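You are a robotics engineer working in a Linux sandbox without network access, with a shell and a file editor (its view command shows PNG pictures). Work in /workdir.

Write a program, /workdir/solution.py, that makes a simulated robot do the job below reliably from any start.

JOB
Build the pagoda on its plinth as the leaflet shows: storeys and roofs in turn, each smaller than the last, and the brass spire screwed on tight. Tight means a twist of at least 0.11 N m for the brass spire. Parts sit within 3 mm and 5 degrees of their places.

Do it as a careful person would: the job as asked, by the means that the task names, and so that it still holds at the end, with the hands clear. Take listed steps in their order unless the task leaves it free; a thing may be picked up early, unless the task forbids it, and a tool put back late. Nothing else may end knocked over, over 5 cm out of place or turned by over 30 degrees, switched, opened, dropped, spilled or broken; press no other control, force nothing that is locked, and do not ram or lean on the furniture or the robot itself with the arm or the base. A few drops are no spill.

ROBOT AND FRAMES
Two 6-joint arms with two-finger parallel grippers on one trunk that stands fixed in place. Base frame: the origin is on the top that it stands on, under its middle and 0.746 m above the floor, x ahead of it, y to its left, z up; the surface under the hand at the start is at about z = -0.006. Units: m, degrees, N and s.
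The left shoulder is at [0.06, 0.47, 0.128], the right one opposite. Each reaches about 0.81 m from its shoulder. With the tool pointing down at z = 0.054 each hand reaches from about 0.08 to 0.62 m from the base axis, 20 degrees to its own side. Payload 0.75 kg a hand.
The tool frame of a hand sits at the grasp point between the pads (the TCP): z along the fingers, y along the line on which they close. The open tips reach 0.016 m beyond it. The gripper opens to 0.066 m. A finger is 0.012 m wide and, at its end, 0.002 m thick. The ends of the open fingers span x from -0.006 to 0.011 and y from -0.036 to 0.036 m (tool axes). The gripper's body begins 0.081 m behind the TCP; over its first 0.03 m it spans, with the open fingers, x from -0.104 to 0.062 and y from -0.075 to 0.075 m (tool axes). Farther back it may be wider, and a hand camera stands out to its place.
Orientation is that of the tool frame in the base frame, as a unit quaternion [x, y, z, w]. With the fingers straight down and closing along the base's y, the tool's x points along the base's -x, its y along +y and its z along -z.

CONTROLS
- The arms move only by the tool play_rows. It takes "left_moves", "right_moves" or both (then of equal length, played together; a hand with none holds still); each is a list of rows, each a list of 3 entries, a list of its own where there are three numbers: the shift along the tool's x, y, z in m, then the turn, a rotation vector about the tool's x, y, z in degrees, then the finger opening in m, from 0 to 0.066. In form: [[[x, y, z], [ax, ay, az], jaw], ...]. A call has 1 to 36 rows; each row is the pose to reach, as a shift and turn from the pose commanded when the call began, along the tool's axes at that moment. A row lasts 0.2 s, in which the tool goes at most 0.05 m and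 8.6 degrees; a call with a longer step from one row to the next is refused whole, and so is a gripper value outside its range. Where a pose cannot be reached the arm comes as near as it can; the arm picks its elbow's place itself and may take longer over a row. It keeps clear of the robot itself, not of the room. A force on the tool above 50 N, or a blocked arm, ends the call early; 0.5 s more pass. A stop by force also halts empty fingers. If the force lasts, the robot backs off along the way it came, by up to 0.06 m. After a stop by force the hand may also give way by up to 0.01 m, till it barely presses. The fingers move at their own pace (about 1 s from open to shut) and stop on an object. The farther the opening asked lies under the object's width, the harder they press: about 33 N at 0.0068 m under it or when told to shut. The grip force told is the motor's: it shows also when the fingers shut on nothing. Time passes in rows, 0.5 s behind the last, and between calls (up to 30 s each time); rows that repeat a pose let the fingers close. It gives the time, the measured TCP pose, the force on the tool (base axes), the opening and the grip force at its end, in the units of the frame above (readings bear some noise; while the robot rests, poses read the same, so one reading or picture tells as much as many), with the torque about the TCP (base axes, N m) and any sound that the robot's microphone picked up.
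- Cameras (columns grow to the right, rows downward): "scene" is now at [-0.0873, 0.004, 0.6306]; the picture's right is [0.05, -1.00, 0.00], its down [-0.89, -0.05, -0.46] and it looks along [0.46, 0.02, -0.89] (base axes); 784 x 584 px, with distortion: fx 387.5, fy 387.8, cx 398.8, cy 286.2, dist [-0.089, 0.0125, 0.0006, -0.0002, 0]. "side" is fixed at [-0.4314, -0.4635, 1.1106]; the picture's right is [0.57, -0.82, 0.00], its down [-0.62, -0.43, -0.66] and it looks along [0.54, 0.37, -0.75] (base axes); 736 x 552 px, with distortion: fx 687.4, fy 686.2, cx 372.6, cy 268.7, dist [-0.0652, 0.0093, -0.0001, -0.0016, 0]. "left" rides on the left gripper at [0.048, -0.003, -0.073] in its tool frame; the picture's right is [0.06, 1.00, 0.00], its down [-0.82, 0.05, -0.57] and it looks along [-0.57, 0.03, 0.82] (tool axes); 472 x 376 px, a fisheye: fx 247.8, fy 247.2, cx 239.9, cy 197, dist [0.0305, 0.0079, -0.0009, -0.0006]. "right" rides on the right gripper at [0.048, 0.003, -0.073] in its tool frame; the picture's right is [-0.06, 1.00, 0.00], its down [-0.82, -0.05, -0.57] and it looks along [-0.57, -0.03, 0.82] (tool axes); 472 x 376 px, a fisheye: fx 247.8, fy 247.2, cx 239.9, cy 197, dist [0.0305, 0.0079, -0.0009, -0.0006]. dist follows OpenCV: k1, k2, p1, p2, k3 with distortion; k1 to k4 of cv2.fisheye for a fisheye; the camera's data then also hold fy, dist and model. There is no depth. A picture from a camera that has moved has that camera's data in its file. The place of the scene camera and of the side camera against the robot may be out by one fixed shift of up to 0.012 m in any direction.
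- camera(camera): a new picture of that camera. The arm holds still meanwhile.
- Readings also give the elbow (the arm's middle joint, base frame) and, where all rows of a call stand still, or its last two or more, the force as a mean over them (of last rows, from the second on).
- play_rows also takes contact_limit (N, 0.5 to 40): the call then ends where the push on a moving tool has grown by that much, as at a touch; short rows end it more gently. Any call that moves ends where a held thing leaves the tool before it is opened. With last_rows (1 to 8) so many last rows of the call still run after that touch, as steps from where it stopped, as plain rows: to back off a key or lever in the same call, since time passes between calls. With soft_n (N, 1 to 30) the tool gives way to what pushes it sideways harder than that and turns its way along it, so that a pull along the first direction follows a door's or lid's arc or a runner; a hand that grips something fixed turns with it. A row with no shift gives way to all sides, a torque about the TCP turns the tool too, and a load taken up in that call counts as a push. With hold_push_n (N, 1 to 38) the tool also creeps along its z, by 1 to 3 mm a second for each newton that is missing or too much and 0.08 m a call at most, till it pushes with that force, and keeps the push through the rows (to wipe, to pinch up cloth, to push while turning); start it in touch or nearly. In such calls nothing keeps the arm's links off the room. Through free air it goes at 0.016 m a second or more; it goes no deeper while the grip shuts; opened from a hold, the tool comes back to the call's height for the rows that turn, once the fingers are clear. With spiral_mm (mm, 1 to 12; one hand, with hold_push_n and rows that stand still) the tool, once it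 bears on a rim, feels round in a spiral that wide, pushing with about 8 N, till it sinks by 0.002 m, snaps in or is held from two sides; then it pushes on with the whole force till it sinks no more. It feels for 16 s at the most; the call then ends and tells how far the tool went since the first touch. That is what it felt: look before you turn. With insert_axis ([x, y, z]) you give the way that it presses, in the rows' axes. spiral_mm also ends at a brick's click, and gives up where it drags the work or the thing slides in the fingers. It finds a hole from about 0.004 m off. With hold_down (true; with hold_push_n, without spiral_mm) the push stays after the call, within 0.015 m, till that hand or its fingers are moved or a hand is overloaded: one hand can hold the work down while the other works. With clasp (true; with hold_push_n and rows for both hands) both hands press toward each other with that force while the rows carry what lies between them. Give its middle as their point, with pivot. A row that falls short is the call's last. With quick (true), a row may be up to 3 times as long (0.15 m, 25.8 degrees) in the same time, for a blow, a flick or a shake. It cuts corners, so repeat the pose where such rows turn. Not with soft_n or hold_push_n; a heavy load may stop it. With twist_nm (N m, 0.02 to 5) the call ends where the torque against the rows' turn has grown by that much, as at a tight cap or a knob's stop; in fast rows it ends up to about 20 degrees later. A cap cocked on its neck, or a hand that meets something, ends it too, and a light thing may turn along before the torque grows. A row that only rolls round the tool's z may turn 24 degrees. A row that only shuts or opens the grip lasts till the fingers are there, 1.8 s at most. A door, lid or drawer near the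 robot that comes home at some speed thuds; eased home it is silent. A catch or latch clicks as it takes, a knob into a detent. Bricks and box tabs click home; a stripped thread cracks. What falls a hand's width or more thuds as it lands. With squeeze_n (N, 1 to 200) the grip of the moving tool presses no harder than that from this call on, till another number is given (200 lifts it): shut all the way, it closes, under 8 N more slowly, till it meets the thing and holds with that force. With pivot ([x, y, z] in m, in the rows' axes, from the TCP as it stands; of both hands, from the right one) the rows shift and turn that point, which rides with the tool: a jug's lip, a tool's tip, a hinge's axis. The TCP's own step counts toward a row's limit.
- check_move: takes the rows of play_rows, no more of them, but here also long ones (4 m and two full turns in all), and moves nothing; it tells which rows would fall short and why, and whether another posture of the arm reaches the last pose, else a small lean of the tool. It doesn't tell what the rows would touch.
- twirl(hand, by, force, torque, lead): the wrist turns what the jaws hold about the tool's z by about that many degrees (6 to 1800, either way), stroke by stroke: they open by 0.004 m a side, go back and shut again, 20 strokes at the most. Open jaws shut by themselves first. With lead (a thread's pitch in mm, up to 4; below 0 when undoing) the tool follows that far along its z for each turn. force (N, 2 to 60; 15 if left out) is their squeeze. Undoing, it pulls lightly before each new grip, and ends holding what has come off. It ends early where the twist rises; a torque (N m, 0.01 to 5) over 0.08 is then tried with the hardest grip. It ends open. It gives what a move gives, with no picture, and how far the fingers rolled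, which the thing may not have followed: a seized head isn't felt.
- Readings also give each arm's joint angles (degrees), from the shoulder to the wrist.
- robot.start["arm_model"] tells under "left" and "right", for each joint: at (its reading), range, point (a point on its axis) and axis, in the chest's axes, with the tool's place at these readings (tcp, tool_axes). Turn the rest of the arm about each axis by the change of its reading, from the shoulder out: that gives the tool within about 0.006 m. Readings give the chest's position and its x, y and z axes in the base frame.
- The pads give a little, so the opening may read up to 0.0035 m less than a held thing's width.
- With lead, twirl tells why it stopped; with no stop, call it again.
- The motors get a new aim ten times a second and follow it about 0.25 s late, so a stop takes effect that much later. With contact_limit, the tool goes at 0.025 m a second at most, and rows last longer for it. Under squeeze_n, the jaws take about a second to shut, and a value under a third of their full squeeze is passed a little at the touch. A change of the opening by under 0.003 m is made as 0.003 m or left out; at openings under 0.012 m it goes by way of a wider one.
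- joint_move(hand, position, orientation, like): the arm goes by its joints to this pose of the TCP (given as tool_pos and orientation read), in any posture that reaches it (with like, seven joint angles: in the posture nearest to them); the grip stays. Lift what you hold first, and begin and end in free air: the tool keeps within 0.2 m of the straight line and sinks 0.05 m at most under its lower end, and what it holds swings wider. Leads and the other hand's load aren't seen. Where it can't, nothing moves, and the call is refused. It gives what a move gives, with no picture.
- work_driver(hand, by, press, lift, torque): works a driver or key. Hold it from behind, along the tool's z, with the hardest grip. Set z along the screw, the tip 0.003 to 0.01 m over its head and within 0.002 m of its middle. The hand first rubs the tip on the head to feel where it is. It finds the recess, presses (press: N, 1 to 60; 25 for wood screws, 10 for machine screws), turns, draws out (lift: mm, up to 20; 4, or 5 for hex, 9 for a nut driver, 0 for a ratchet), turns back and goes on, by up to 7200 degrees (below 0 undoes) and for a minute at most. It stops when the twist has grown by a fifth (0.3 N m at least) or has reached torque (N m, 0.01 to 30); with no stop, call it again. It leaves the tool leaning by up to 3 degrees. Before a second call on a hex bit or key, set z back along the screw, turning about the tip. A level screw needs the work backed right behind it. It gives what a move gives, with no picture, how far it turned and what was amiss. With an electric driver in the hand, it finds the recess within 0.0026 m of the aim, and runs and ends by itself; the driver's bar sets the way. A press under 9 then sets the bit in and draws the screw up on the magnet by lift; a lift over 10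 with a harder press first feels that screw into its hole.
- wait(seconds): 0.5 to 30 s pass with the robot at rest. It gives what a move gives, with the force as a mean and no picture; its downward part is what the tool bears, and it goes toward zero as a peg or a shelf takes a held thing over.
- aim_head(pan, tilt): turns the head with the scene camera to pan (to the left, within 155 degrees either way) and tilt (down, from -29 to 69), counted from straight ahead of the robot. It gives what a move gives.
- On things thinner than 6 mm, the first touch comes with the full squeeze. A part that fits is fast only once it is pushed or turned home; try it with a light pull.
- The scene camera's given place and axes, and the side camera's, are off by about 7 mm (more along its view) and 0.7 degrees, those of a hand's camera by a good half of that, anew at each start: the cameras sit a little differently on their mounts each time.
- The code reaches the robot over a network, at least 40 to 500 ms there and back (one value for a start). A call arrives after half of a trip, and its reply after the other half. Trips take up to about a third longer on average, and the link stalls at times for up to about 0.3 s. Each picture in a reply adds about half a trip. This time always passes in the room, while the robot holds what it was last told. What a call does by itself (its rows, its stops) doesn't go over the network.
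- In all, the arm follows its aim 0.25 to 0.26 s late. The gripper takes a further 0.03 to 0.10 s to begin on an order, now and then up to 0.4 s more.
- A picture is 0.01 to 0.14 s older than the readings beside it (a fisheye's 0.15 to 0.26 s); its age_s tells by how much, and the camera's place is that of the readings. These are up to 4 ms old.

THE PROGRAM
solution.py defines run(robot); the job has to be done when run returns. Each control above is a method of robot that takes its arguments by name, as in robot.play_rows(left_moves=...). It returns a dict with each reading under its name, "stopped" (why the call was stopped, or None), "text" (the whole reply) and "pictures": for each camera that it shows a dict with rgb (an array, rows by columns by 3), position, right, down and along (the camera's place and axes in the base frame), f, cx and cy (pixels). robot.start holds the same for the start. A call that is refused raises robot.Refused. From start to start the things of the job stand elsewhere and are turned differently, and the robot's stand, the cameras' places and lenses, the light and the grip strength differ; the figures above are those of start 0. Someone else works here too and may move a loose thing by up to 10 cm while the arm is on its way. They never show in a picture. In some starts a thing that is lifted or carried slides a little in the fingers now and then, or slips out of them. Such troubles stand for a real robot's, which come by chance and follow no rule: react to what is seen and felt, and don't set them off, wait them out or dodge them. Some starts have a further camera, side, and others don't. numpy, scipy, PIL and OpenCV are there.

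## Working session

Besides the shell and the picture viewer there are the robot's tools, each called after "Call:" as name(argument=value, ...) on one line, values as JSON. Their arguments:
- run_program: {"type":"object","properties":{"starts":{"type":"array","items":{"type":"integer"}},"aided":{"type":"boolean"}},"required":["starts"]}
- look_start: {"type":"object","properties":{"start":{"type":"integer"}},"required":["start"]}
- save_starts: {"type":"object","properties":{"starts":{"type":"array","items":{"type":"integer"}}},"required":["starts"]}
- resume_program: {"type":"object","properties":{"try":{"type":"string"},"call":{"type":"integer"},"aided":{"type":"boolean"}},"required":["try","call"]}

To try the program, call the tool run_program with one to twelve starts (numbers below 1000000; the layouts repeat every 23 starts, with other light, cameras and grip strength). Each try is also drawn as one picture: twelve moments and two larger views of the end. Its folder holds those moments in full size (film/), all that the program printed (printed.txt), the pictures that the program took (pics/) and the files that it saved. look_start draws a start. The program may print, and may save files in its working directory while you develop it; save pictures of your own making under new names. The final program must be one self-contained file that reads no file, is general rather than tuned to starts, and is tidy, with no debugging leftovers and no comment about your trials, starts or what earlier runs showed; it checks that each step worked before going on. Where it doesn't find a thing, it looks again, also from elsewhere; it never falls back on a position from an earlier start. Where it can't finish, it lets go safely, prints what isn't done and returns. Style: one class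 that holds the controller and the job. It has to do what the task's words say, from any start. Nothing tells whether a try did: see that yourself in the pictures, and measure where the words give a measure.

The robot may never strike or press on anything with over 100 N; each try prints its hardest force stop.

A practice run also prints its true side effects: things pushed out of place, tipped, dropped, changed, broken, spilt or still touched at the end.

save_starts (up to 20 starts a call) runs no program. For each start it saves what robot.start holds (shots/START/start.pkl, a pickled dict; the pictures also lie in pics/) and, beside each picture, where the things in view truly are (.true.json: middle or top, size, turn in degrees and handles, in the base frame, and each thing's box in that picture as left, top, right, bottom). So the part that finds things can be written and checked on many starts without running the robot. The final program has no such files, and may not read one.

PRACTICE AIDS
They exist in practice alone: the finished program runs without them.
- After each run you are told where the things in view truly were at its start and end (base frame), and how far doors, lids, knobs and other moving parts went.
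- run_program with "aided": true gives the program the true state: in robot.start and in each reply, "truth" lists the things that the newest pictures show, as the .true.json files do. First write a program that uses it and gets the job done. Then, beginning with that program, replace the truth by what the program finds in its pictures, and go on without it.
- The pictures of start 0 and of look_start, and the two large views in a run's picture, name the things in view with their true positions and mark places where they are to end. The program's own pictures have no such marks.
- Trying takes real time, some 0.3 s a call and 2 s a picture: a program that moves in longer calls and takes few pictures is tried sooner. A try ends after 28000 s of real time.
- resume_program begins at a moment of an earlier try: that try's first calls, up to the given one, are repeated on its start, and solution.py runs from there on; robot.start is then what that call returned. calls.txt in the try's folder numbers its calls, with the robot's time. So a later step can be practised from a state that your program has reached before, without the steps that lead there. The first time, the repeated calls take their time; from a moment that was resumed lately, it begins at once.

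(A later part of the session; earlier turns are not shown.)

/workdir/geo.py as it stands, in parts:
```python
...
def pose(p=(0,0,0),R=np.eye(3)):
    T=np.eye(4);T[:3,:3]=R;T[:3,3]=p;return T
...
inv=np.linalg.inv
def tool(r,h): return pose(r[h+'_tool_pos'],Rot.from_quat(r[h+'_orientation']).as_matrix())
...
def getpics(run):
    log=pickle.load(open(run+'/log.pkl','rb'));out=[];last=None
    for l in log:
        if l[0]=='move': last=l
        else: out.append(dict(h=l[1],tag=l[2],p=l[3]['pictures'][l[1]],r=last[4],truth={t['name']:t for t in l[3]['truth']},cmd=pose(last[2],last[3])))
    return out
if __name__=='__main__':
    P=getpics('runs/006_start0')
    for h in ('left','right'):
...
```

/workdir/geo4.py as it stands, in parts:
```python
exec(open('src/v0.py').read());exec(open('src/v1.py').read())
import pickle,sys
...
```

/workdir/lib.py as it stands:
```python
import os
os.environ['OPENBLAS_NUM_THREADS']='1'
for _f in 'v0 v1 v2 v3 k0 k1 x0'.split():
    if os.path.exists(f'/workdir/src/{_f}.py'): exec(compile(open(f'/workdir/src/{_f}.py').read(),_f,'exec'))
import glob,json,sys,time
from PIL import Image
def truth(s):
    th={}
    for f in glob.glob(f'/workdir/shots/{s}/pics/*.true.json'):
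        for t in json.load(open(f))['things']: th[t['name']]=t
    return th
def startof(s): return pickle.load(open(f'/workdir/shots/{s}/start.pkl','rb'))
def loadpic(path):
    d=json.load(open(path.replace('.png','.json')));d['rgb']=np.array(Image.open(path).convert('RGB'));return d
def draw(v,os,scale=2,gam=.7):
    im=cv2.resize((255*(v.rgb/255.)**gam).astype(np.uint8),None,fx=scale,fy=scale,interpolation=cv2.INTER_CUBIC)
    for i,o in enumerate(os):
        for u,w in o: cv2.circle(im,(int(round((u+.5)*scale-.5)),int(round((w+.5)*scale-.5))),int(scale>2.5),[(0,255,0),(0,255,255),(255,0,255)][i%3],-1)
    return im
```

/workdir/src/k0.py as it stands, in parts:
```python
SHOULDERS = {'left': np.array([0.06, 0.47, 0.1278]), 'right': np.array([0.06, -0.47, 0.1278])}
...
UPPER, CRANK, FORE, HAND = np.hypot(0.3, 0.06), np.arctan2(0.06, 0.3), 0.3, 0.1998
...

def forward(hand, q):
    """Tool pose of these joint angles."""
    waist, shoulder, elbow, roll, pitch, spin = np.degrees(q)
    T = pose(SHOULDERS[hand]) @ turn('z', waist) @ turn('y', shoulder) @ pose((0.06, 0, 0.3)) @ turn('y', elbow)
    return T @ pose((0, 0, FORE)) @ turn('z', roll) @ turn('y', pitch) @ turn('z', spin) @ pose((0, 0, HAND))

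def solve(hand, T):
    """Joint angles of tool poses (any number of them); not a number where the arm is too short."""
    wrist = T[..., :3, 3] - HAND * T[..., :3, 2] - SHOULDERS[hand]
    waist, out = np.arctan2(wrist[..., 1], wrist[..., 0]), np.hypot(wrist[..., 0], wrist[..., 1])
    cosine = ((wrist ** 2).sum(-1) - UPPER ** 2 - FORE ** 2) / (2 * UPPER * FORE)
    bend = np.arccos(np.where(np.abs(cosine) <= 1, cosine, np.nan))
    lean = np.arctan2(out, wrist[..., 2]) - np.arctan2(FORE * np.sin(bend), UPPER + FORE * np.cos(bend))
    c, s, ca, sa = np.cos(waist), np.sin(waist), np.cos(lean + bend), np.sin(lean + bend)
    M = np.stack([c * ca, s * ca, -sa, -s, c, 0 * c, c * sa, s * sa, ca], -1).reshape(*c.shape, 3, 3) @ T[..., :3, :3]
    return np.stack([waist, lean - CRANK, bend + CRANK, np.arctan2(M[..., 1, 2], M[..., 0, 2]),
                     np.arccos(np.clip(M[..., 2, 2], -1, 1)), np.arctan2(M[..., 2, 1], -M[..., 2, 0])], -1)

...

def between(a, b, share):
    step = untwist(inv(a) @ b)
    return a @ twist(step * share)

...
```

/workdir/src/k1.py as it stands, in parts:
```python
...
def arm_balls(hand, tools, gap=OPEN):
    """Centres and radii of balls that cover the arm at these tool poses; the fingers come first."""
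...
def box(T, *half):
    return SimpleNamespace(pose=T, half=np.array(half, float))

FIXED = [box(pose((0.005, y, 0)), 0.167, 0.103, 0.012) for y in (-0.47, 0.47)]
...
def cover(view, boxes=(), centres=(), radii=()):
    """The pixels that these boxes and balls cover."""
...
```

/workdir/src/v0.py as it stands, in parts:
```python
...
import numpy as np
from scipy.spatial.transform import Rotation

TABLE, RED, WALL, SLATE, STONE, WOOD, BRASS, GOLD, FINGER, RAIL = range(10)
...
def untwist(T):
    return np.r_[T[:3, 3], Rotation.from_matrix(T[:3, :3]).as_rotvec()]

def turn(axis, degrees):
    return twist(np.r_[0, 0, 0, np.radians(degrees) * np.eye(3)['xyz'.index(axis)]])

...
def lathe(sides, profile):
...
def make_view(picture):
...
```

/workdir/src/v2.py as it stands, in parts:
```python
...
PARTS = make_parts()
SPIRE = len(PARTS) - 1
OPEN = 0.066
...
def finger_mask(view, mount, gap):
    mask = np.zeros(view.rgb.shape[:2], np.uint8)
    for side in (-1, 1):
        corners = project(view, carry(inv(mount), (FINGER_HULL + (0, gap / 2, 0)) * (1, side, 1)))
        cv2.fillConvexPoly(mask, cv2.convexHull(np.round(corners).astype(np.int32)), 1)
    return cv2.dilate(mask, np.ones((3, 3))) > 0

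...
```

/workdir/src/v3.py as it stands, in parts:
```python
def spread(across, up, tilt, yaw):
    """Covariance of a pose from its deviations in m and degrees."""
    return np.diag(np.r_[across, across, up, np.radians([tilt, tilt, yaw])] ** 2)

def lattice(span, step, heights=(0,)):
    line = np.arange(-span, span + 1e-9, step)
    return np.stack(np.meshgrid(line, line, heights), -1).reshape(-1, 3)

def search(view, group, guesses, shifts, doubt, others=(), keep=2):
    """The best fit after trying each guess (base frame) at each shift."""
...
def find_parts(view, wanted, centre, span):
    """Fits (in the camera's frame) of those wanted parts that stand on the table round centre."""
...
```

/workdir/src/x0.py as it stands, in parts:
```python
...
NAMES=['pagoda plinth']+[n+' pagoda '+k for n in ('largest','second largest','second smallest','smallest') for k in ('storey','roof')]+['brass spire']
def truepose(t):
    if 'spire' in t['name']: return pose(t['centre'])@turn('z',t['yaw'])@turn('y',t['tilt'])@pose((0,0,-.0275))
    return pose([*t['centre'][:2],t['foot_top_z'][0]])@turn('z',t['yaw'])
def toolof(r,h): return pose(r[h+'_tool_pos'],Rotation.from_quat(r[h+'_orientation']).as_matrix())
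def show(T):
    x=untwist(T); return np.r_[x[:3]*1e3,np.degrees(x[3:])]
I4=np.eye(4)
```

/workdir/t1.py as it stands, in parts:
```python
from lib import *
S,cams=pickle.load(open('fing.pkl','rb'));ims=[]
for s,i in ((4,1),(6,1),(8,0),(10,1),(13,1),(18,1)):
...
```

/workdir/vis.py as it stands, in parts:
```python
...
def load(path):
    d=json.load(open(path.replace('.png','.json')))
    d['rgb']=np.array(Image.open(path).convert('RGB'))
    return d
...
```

View /workdir/pics/a.png

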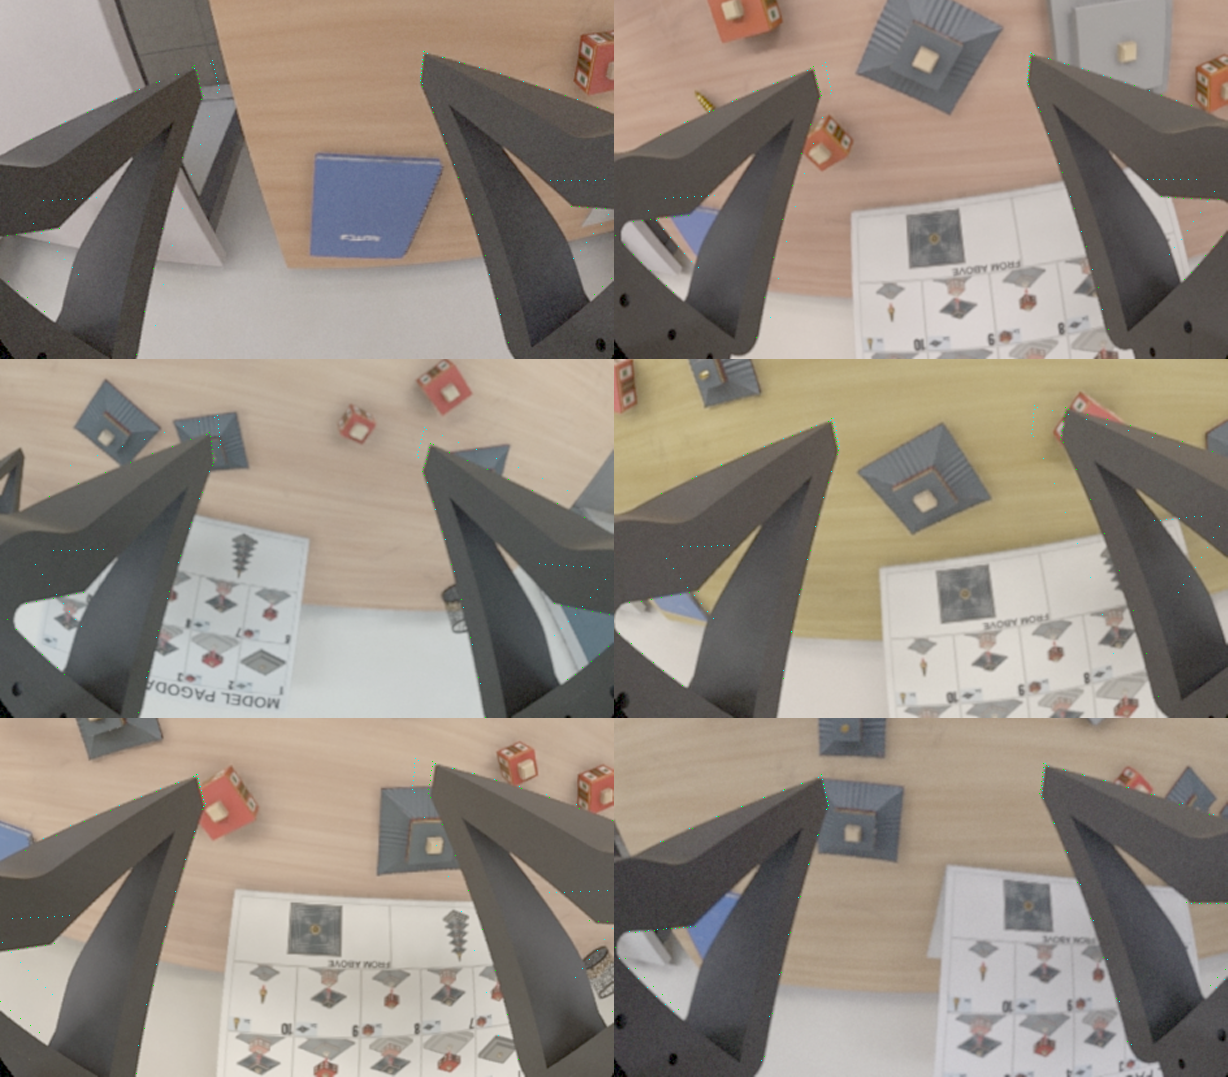

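```bash
cd /workdir && cat > t5.py <<'E'
from lib import *
from geo import getpics
S,cams=pickle.load(open('fing.pkl','rb'))
for x in getpics('runs/006_start0')[:44]:
    h=x['h'];M=cams[h=='right'];k=NAMES.index(x['tag']);v=make_view(x['p']);v.hidden=finger_mask(v,M,OPEN);T=toolof(x['r'],h);v.pose=T@M
    W=truepose(x['truth'][x['tag']]);t=time.time()
    F=find_parts(v,[k],[*W[:2,3],-.005],.12)
    if k not in F: print(h,k,'---');continue
    f=F[k];P=min([f.pose@turn('z',a) for a in range(0,360,90 if k<9 else 360)],key=lambda P:np.linalg.norm(untwist(inv(W)@v.pose@P)[3:]))
    Tt=W@inv(P)@inv(M)
    print(h[0],k,'%.2f %.1fs'%(f.score,time.time()-t),np.degrees(solve(h,T)).round(),np.degrees(solve(h,Tt)-solve(h,T)).round(1),(show(inv(W)@v.pose@P)).round(1))
E
python3 t5.py
```

```text
l 2 0.63 0.6s [-6. 19. 98. -0. 64. 30.] [-1.8  0.7 -1.5  4.3  2.  -0.8] [-1.2  4.8 -1.9  3.7  1.9  2.8]
l 2 0.71 0.7s [  3.   9. 120. -35.  33.  65.] [-1.8  0.7 -1.3  5.2  1.8 -1.7] [-2.2 -6.2  2.9  2.3  2.2  4.3]
l 2 0.55 0.7s [  9.   4. 129. -50.  32.  85.] [-1.8  0.3 -0.9  4.9  1.4 -1.7] [ -3.5 -11.5   4.1   1.6   1.9   4.4]
l 2 0.75 0.7s [ -6.  13. 108.   2.  50. -12.] [-1.7  1.  -1.7  4.2  2.4 -0.5] [-0.3  3.  -0.7  3.3  2.2  3.2]
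l 7 0.71 0.4s [-20.  37.  68.  -0.  76.  21.] [ -1.2   8.2 -14.5   3.6  14.6   0.3] [-6.2 -2.9 -0.5 -7.5  5.   1.8]
l 7 0.70 0.6s [-16.  23.  99. -22.  34.  41.] [-1.3  0.7 -1.5  4.5  2.  -1.3] [ 3.3 -2.3  2.8 -1.1  3.   3.2]
l 7 0.73 0.4s [-12.  16. 112. -38.  27.  59.] [-1.3  0.5 -0.9  3.9  1.4 -0.5] [ 8.8 -4.5  4.5 -0.9  2.3  3.9]
l 7 0.76 0.8s [-27.  16. 110.  26.  31. -46.] [-2.2  0.9 -1.4  6.6  2.9 -3.6] [ 0.5  3.1 -2.9  0.3  4.8  1.7]
l 7 0.85 0.5s [-22.  30.  81.   4.  60. -23.] [-1.4  1.2 -2.2  4.4  2.7 -1.2] [-4.9  1.6 -1.2 -0.6  4.3  1.5]
l 3 0.80 0.4s [-32.  -2. 126.  -0.  56.  41.] [-0.8  0.3 -0.8  3.7  1.2  0.1] [-7.3 -7.2 -1.7 -2.6  1.9  3. ]
l 3 0.88 0.5s [-17.  -9. 141. -42.  39.  88.] [-1.4  0.8 -1.2  4.5  1.7 -1.1] [ 4.9 -3.   3.  -2.7  0.2  4.3]
l 3 0.89 0.5s [ -4. -12. 147. -50.  44. 106.] [-1.4  0.6 -0.9  3.8  1.4 -0.8] [10.  -1.5  4.3 -2.1 -0.3  4.2]
l 3 0.85 0.7s [-32. -24. 155.  -1.  20.   2.] [-1.4  0.9 -0.9  5.   1.5 -1.4] [ 0.4 -1.7  2.5 -3.2  1.4  3.4]
l 3 0.60 0.8s [-32.  -7. 134.  -0.  44.   1.] [ 0.2  1.4 -2.2  1.8  3.3  2.9] [-4.1 -5.9 -1.1 -3.1 -0.2  3.8]
l 6 0.66 0.7s [-58.   1. 123.   0.  56.  50.] [-1.   1.2 -1.3  4.2  1.9 -0.5] [-9.6  5.7  0.7  0.9  3.9  2.8]
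l 6 0.68 0.7s [-41.  -4. 136. -41.  44.  96.] [-1.3  0.8 -1.1  4.8  1.3 -1.8] [-4.9 -4.8  4.5 -0.3  3.1  3.5]
l 6 0.65 0.7s [-29.  -5. 140. -47.  50. 112.] [-1.4  0.6 -1.   4.5  1.2 -1.8] [-3.9 -9.7  6.  -0.9  2.8  3.7]
l 6 0.71 0.7s [-49. -20. 152. -25.  23.  40.] [-0.8  0.9 -1.4  4.9  2.6 -1.2] [-2.2 -4.4  3.9 -0.5  3.2  3.7]
l 6 0.69 0.8s [-56.  -5. 132.  -3.  44.  14.] [-1.1  1.2 -1.5  4.5  2.2 -0.9] [-7.8  3.7  1.5  0.6  3.9  2.9]
r 0 0.62 0.1s [77. 26. 86.  0. 69. 41.] [ 0.7 -0.2  0.1  0.8 -2.2  2.1] [-9.7  9.6 -0.7  2.3  0.8  1.6]
r 0 0.62 0.1s [ 87.  18. 107. -35.  42.  75.] [ 1.3 -0.   0.2 -0.7 -1.7  3.7] [-14.4   5.9  -0.    2.3   1.6   0.6]
r 0 0.58 0.1s [ 96.  11. 117. -45.  44.  91.] [ 1.6  0.2  0.  -0.2 -1.4  3.3] [-17.3   3.1   2.3   1.7   2.2   0.3]
r 0 0.55 0.2s [ 78.   2. 127.  -2.  22.   4.] [ 1.7 -0.7  0.9 -3.4 -3.1  6.7] [-8.   7.9 -8.1  3.   0.9  1.7]
r 0 0.61 0.2s [78. 20. 98. -1. 54.  2.] [ 1.  -0.5  0.5  0.2 -2.7  2.4] [-9.3  9.  -2.6  2.7  0.7  1.5]
r 4 0.65 0.7s [57. 38. 66. -0. 77. 43.] [ 0.4 -1.1  1.7  0.8 -3.3  1.8] [-6.5 -7.8 -0.9 -1.   2.5  1.6]
r 4 0.80 0.8s [ 65.  28.  91. -32.  48.  70.] [ 0.5 -0.5  0.5  1.  -1.7  1.6] [ -2.7 -11.5  -0.8  -2.2   1.6   0.6]
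r 4 0.70 0.6s [ 71.  24. 100. -42.  47.  85.] [ 0.9 -0.6  0.6  1.1 -1.7  1.7] [ -0.2 -14.6   0.2  -2.5   1.3   0.2]
r 4 0.68 0.7s [ 58.  17. 109.  -5.  26.   9.] [ 0.7 -1.   1.4 -0.5 -3.   3. ] [-4.1 -6.7 -7.  -1.4  2.6  1.4]
r 4 0.79 0.7s [57. 31. 80. -1. 61.  4.] [ 0.4 -0.8  1.1  0.7 -2.7  1.9] [-5.9 -7.5 -2.1 -1.1  2.3  1.7]
r 8 0.69 0.6s [ 29.   8. 114.   0.  59.  52.] [ 0.  -1.1  1.2  1.4 -2.4  1. ] [-1.5  7.  -1.2  2.5 -0.5  1.8]
r 8 0.60 0.7s [ 43.   3. 128. -40.  45.  94.] [ 0.6 -1.2  0.7  2.5 -1.5  0.6] [-11.7   7.1  -0.4   2.8   1.7   0.9]
r 8 0.65 0.6s [ 51.   2. 131. -48.  48. 108.] [ 1.3 -0.8  0.3  2.4 -0.8  1. ] [-13.9   5.7   2.2   2.1   1.8   0.8]
r 8 0.62 1.0s [ 36.  -9. 142. -25.  22.  40.] [ 1.  -1.8  0.8  1.8 -0.8  0.9] [-8.3  6.1 -6.3  2.6  0.7  0.8]
r 8 0.65 1.0s [ 30.   3. 123.  -3.  46.  15.] [ 0.5 -0.9  0.7  0.7 -1.7  2. ] [-2.2  7.  -3.1  2.2 -0.4  1.8]
r 9 0.50 0.1s [41. 37. 68. -0. 76. 42.] [ -4.2  -6.9  11.1  11.  -11.2 -10.3] [ 13.5   3.4   9.9   2.  -12.3  -0. ]
r 9 0.57 0.1s [ 50.  27.  92. -32.  47.  69.] [ 1.1 -3.6  7.2 -5.7 -8.8  8.3] [ 3.6  7.9  9.8  1.9 -5.4 -3.8]
right 9 ---
r 9 0.63 0.2s [ 42.  23. 102.  -3.  27.   5.] [ 0.7 -0.8 -0.4 -1.   1.   4. ] [ 7.2  1.6  5.4 -2.4 -1.  -0. ]
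r 9 0.48 0.1s [42. 30. 81. -1. 60.  2.] [-0.3 -3.8  6.7  2.4 -8.9 -0.6] [ 4.4  0.2  7.8 -0.1 -5.5 -3.4]
r 5 0.67 0.4s [ 53.  -9. 134.  -0.  55.  29.] [-2.4  2.6 -3.5  5.5  3.9 -4.6] [-10.2   5.7  -3.4  -1.7   5.3   0.8]
r 5 0.86 0.5s [ 69. -20. 151. -39.  33.  75.] [ 2.4 -1.3  0.6  0.6 -0.9  2.9] [-15.5   4.   -1.9   2.2   2.    0. ]
r 5 0.88 0.6s [ 75. -22. 155. -51.  34.  90.] [ 2.7 -1.2  0.4  1.8 -0.4  1.9] [-17.1   1.1  -0.2   1.4   2.5  -0.1]
r 5 0.90 0.8s [ 46. -26. 157.  24.  24. -40.] [ 1.2 -2.2  1.  -0.7 -2.1  3.5] [ 0.1  4.8 -6.7  2.6 -0.3  2. ]
r 5 0.86 0.7s [ 51. -15. 142.   3.  44. -15.] [ 1.1 -1.6  1.   0.8 -2.4  1.8] [-5.9  8.  -3.6  3.   0.2  1.3]
```

```bash
cd /workdir && python3 - <<'E'
s=open('src/k0.py').read()
a=s.index('def forward');b=s.index('def solve')
s=s[:a]+'''def forward(hand, q):
    """Tool poses of joint angles (any number of them)."""
    q = np.asarray(q)
    T = pose(SHOULDERS[hand])
    for j, (a, b), link in zip(range(6), [(0, 1), (2, 0), (2, 0), (0, 1), (2, 0), (0, 1)],
                               [(0, 0, 0), (0.06, 0, 0.3), (0, 0, FORE), (0, 0, 0), (0, 0, 0), (0, 0, HAND)]):
        joint = np.tile(np.eye(4), q.shape[:-1] + (1, 1))
        joint[..., a, a] = joint[..., b, b] = np.cos(q[..., j])
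        joint[..., b, a], joint[..., a, b] = np.sin(q[..., j]), -np.sin(q[..., j])
        T = T @ joint @ pose(link)
    return T

'''+s[b:s.index('def between')]+'''def lifted(T, height):
    return pose((0, 0, height)) @ T

def upright(T):
    """The same place and heading, standing level."""
    return pose(T[:3, 3]) @ turn('z', np.degrees(np.arctan2(T[1, 0] - T[0, 1], T[0, 0] + T[1, 1])))

def quartered(T, like):
    """The quarter turn of a square part's pose that is nearest to like."""
    return max((T @ turn('z', a) for a in (0, 90, 180, 270)), key=lambda Q: np.sum(Q[:3, :3] * like[:3, :3]))

def apart(a, b):
    """Distance (m) and angle (degrees) between two poses."""
    step = untwist(inv(a) @ b)
    return np.linalg.norm(step[:3]), np.degrees(np.linalg.norm(step[3:]))

def line(hand, start, end, stride=0.04, swing=7.5):
    """Joint angles from just after start to end, no more than stride (m) and swing (degrees) apart at the tool."""
    tools = forward(hand, np.linspace(start, end, 9))
    steps = np.array([apart(a, b) for a, b in zip(tools, tools[1:])]).max(0) * 8
    return np.linspace(start, end, int(max(steps / (stride, swing))) + 2)[1:]

def droop(hand, q):
    """How far the soft joints typically hang beyond their command."""
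    reach = np.linalg.norm((forward(hand, q)[..., :2, 3] - SHOULDERS[hand][:2]), axis=-1)
    return np.radians(np.multiply.outer(reach, [0, 2.1, 0, 0, 0, 0]) + [0, 0, 0.45, 0, 0, 0])
'''
open('src/k0.py','w').write(s)
s=open('src/v0.py').read()
s=s.replace("from scipy.spatial.transform import Rotation","from scipy.sparse.csgraph import dijkstra\nfrom scipy.spatial.transform import Rotation")
open('src/v0.py','w').write(s)
E
cat >> src/k1.py <<'E'

PLATE = lathe(4, [(102, 0, SLATE), (102, 8, SLATE), (0, 8, SLATE)])
PLATES = [(PLATE, pose((x, y, -0.004))) for x in (0.068, -0.056) for y in (-0.47, 0.47)]

def part_boxes(k, T):
    part = PARTS[k]
    if part.stuff == BRASS:
        return [box(lifted_along(T, 0.027), 0.01, 0.01, 0.028)]
    slab = {STONE: 0.018, RED: 0.03, SLATE: 0.008}[part.stuff]
    core = {STONE: 0.048, RED: part.half, SLATE: 0.6 * part.half}[part.stuff]
    return [box(lifted_along(T, z / 2), half, half, z / 2) for half, z in ((part.half, slab), (core, part.rise), (0.008, part.rise + 0.01))]

def part_balls(k):
    """Centres of the small balls that stand for a carried part, in its own axes."""
    if k == SPIRE:
        return np.outer(np.linspace(0.008, 0.05, 5), (0, 0, 1))
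    return lattice(PARTS[k].half - 0.003, (PARTS[k].half - 0.003) / 2, (0.008,))
E
sed -i 's/lifted_along(T, \([^)]*\))/T @ pose((0, 0, \1))/' src/k1.py
cat > t6.py <<'E'
from lib import *
A=[];B=[]
for s in eval(sys.argv[1]):
    d=startof(s);th=truth(s);v=make_view(d['pictures']['scene'])
    for h in SHOULDERS: v.hidden|=cover(v,(),*arm_balls(h,toolof(d,h)))
    hid=v.hidden.copy();v.hidden|=cover(v,FIXED[2:]);
    c=v.pose[:3,3];J=np.eye(6);J[:3,3:]=np.cross(c,np.eye(3)).T
    f=search(v,PLATES,[turn('z',a) for a in (-1,0,1)],lattice(.03,.004,(-.016,-.008,0,.008,.016)),J@spread(.012,.012,.6,.6)@J.T)
    old=v.pose;new=inv(f.pose);v.hidden=hid
    E=[];E0=[]
    for k in range(9):
        W=truepose(th[NAMES[k]]);g=search(v,[(PARTS[k].shape,I4)],[W],lattice(.033,.003),spread(.01,.012,1,3))
        if g.score>.5: E.append((new@g.pose-W)[:3,3]*1e3);E0.append((old@g.pose-W)[:3,3]*1e3)
    print(s,'%.2f %d'%(f.score,f.support),np.median(E0,0).round(),np.median(E,0).round(),np.std(E,0).round(),W[2,3])
E
python3 t6.py "range(0,23,2)" > /tmp/a & python3 t6.py "range(1,23,2)" >/tmp/b; wait; sort -n /tmp/a /tmp/b
```

```text
0 0.72 94 [ -8. -17.   2.] [1. 1. 7.] [1. 1. 2.] -0.006
1 0.83 73 [-6. -7. -6.] [-0.  1.  8.] [2. 2. 4.] 0.0
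2 0.75 97 [-11.  -8.  -5.] [-1.  0. 10.] [2. 1. 3.] -0.003
3 0.67 86 [  5.   3. -14.] [-0.  0. 12.] [2. 2. 5.] -0.008
4 0.72 69 [11. -1. -1.] [-2.  1. 15.] [3. 1. 4.] -0.009
5 0.82 84 [15. -8.  1.] [ 1. -1.  7.] [1. 1. 3.] 0.0
6 0.74 79 [-3.  2. -3.] [-1.  1. 10.] [3. 1. 4.] -0.006
7 0.77 104 [-3.  6. -4.] [-1.  0.  8.] [2. 1. 4.] 0.0
8 0.61 74 [-7. 17. 13.] [ 1.  1. 12.] [2. 1. 3.] -0.01
9 0.72 97 [-3.  7. -6.] [-1.  0. 10.] [1. 1. 2.] -0.005
10 0.78 83 [-4. 15.  2.] [-0. -1.  9.] [3. 1. 6.] -0.006
11 0.76 90 [10. -2. -0.] [1. 1. 7.] [1. 2. 4.] -0.005
12 0.55 58 [ 10.  -4. -14.] [-1. -4. 12.] [2. 1. 4.] -0.007
13 0.77 99 [  5.   9. -10.] [-1.  1. 14.] [2. 1. 4.] -0.005
14 0.61 77 [ 9. -2.  4.] [0. 0. 7.] [1. 1. 3.] 0.0
15 0.42 54 [ 13. -14. -20.] [ 10. -13. -14.] [2. 1. 5.] 0.0
16 0.69 86 [14. 10. -5.] [ 1. -0.  8.] [1. 1. 2.] -0.007
17 0.80 100 [15.  8. -9.] [-0.  0.  9.] [2. 2. 5.] -0.003
18 0.76 74 [17. -1.  0.] [-2. -1. 12.] [3. 3. 8.] -0.008
19 0.76 81 [ 2. -4.  8.] [ 2. -1.  4.] [4. 1. 5.] 0.0
20 0.76 92 [-1. -2.  2.] [ 2. -1.  5.] [2. 1. 3.] 0.0
21 0.73 90 [11. 14. 12.] [ 2. -0.  6.] [4. 1. 5.] -0.008
22 0.73 80 [-16.  16.  -2.] [0. 0. 7.] [3. 1. 4.] -0.005
```

```bash
cd /workdir && sed -i 's/lathe(4, \[(102, 0, SLATE), (102, 8, SLATE), (0, 8, SLATE)\])/lathe(4, [(106, 0, SLATE), (106, 8, SLATE), (0, 8, SLATE)])/; s/pose((x, y, -0.004))) for x in (0.068, -0.056)/pose((x, y, -0.005))) for x in (0.064, -0.056)/' src/k1.py && sed -i 's/(-.016,-.008,0,.008,.016)/(-.024,-.016,-.008,0,.008,.016,.024)/' t6.py && (python3 t6.py "range(0,23,2)" > /tmp/a & python3 t6.py "range(1,23,2)" >/tmp/b; wait; sort -n /tmp/a /tmp/b)
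```

```text
0 0.60 83 [ -8. -17.   2.] [-4. -4.  3.] [1. 1. 5.] -0.006
1 0.82 70 [-6. -7. -6.] [2. 1. 1.] [2. 2. 4.] 0.0
2 0.56 74 [-11.  -8.  -5.] [2. 3. 2.] [4. 2. 9.] -0.003
3 0.54 69 [  5.   3. -14.] [ 0. -1.  5.] [3. 2. 6.] -0.008
4 0.57 54 [11. -1. -1.] [0. 1. 7.] [2. 1. 3.] -0.009
5 0.75 78 [15. -8.  1.] [ 4.  0. -1.] [1. 1. 1.] 0.0
6 0.60 64 [-3.  2. -3.] [1. 1. 3.] [3. 1. 4.] -0.006
7 0.65 86 [-3.  6. -4.] [-6. -0. -3.] [2. 1. 4.] 0.0
8 0.60 76 [-7. 17. 13.] [-4.  7.  1.] [1. 1. 8.] -0.01
9 0.56 75 [-3.  7. -6.] [ 1. -3.  1.] [2. 1. 5.] -0.005
10 0.66 69 [-4. 15.  2.] [ 3. -1. -1.] [3. 1. 6.] -0.006
11 0.61 71 [10. -2. -0.] [ 2. -3. -1.] [3. 1. 7.] -0.005
12 0.69 73 [ 10.  -4. -14.] [-0.  1.  4.] [3. 2. 6.] -0.007
13 0.60 78 [  5.   9. -10.] [-0.  3.  4.] [3. 2. 9.] -0.005
14 0.48 64 [ 9. -2.  4.] [ 6.  3. -5.] [3. 2. 8.] 0.0
15 0.61 81 [ 13. -14. -20.] [ 3.  0. -0.] [2. 1. 5.] 0.0
16 0.61 80 [14. 10. -5.] [ 4. -3. -2.] [3. 1. 6.] -0.007
17 0.58 74 [15.  8. -9.] [-0.  3. -1.] [3. 2. 5.] -0.003
18 0.75 72 [17. -1.  0.] [0. 1. 4.] [3. 2. 7.] -0.008
19 0.67 70 [ 2. -4.  8.] [ 4. -0. -3.] [4. 1. 5.] 0.0
20 0.68 87 [-1. -2.  2.] [-5.  9. -6.] [2. 1. 9.] 0.0
21 0.60 81 [11. 14. 12.] [-3. -7.  4.] [4. 1. 9.] -0.008
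22 0.70 88 [-16.  16.  -2.] [-3.  4. -2.] [3. 1. 5.] -0.005
```

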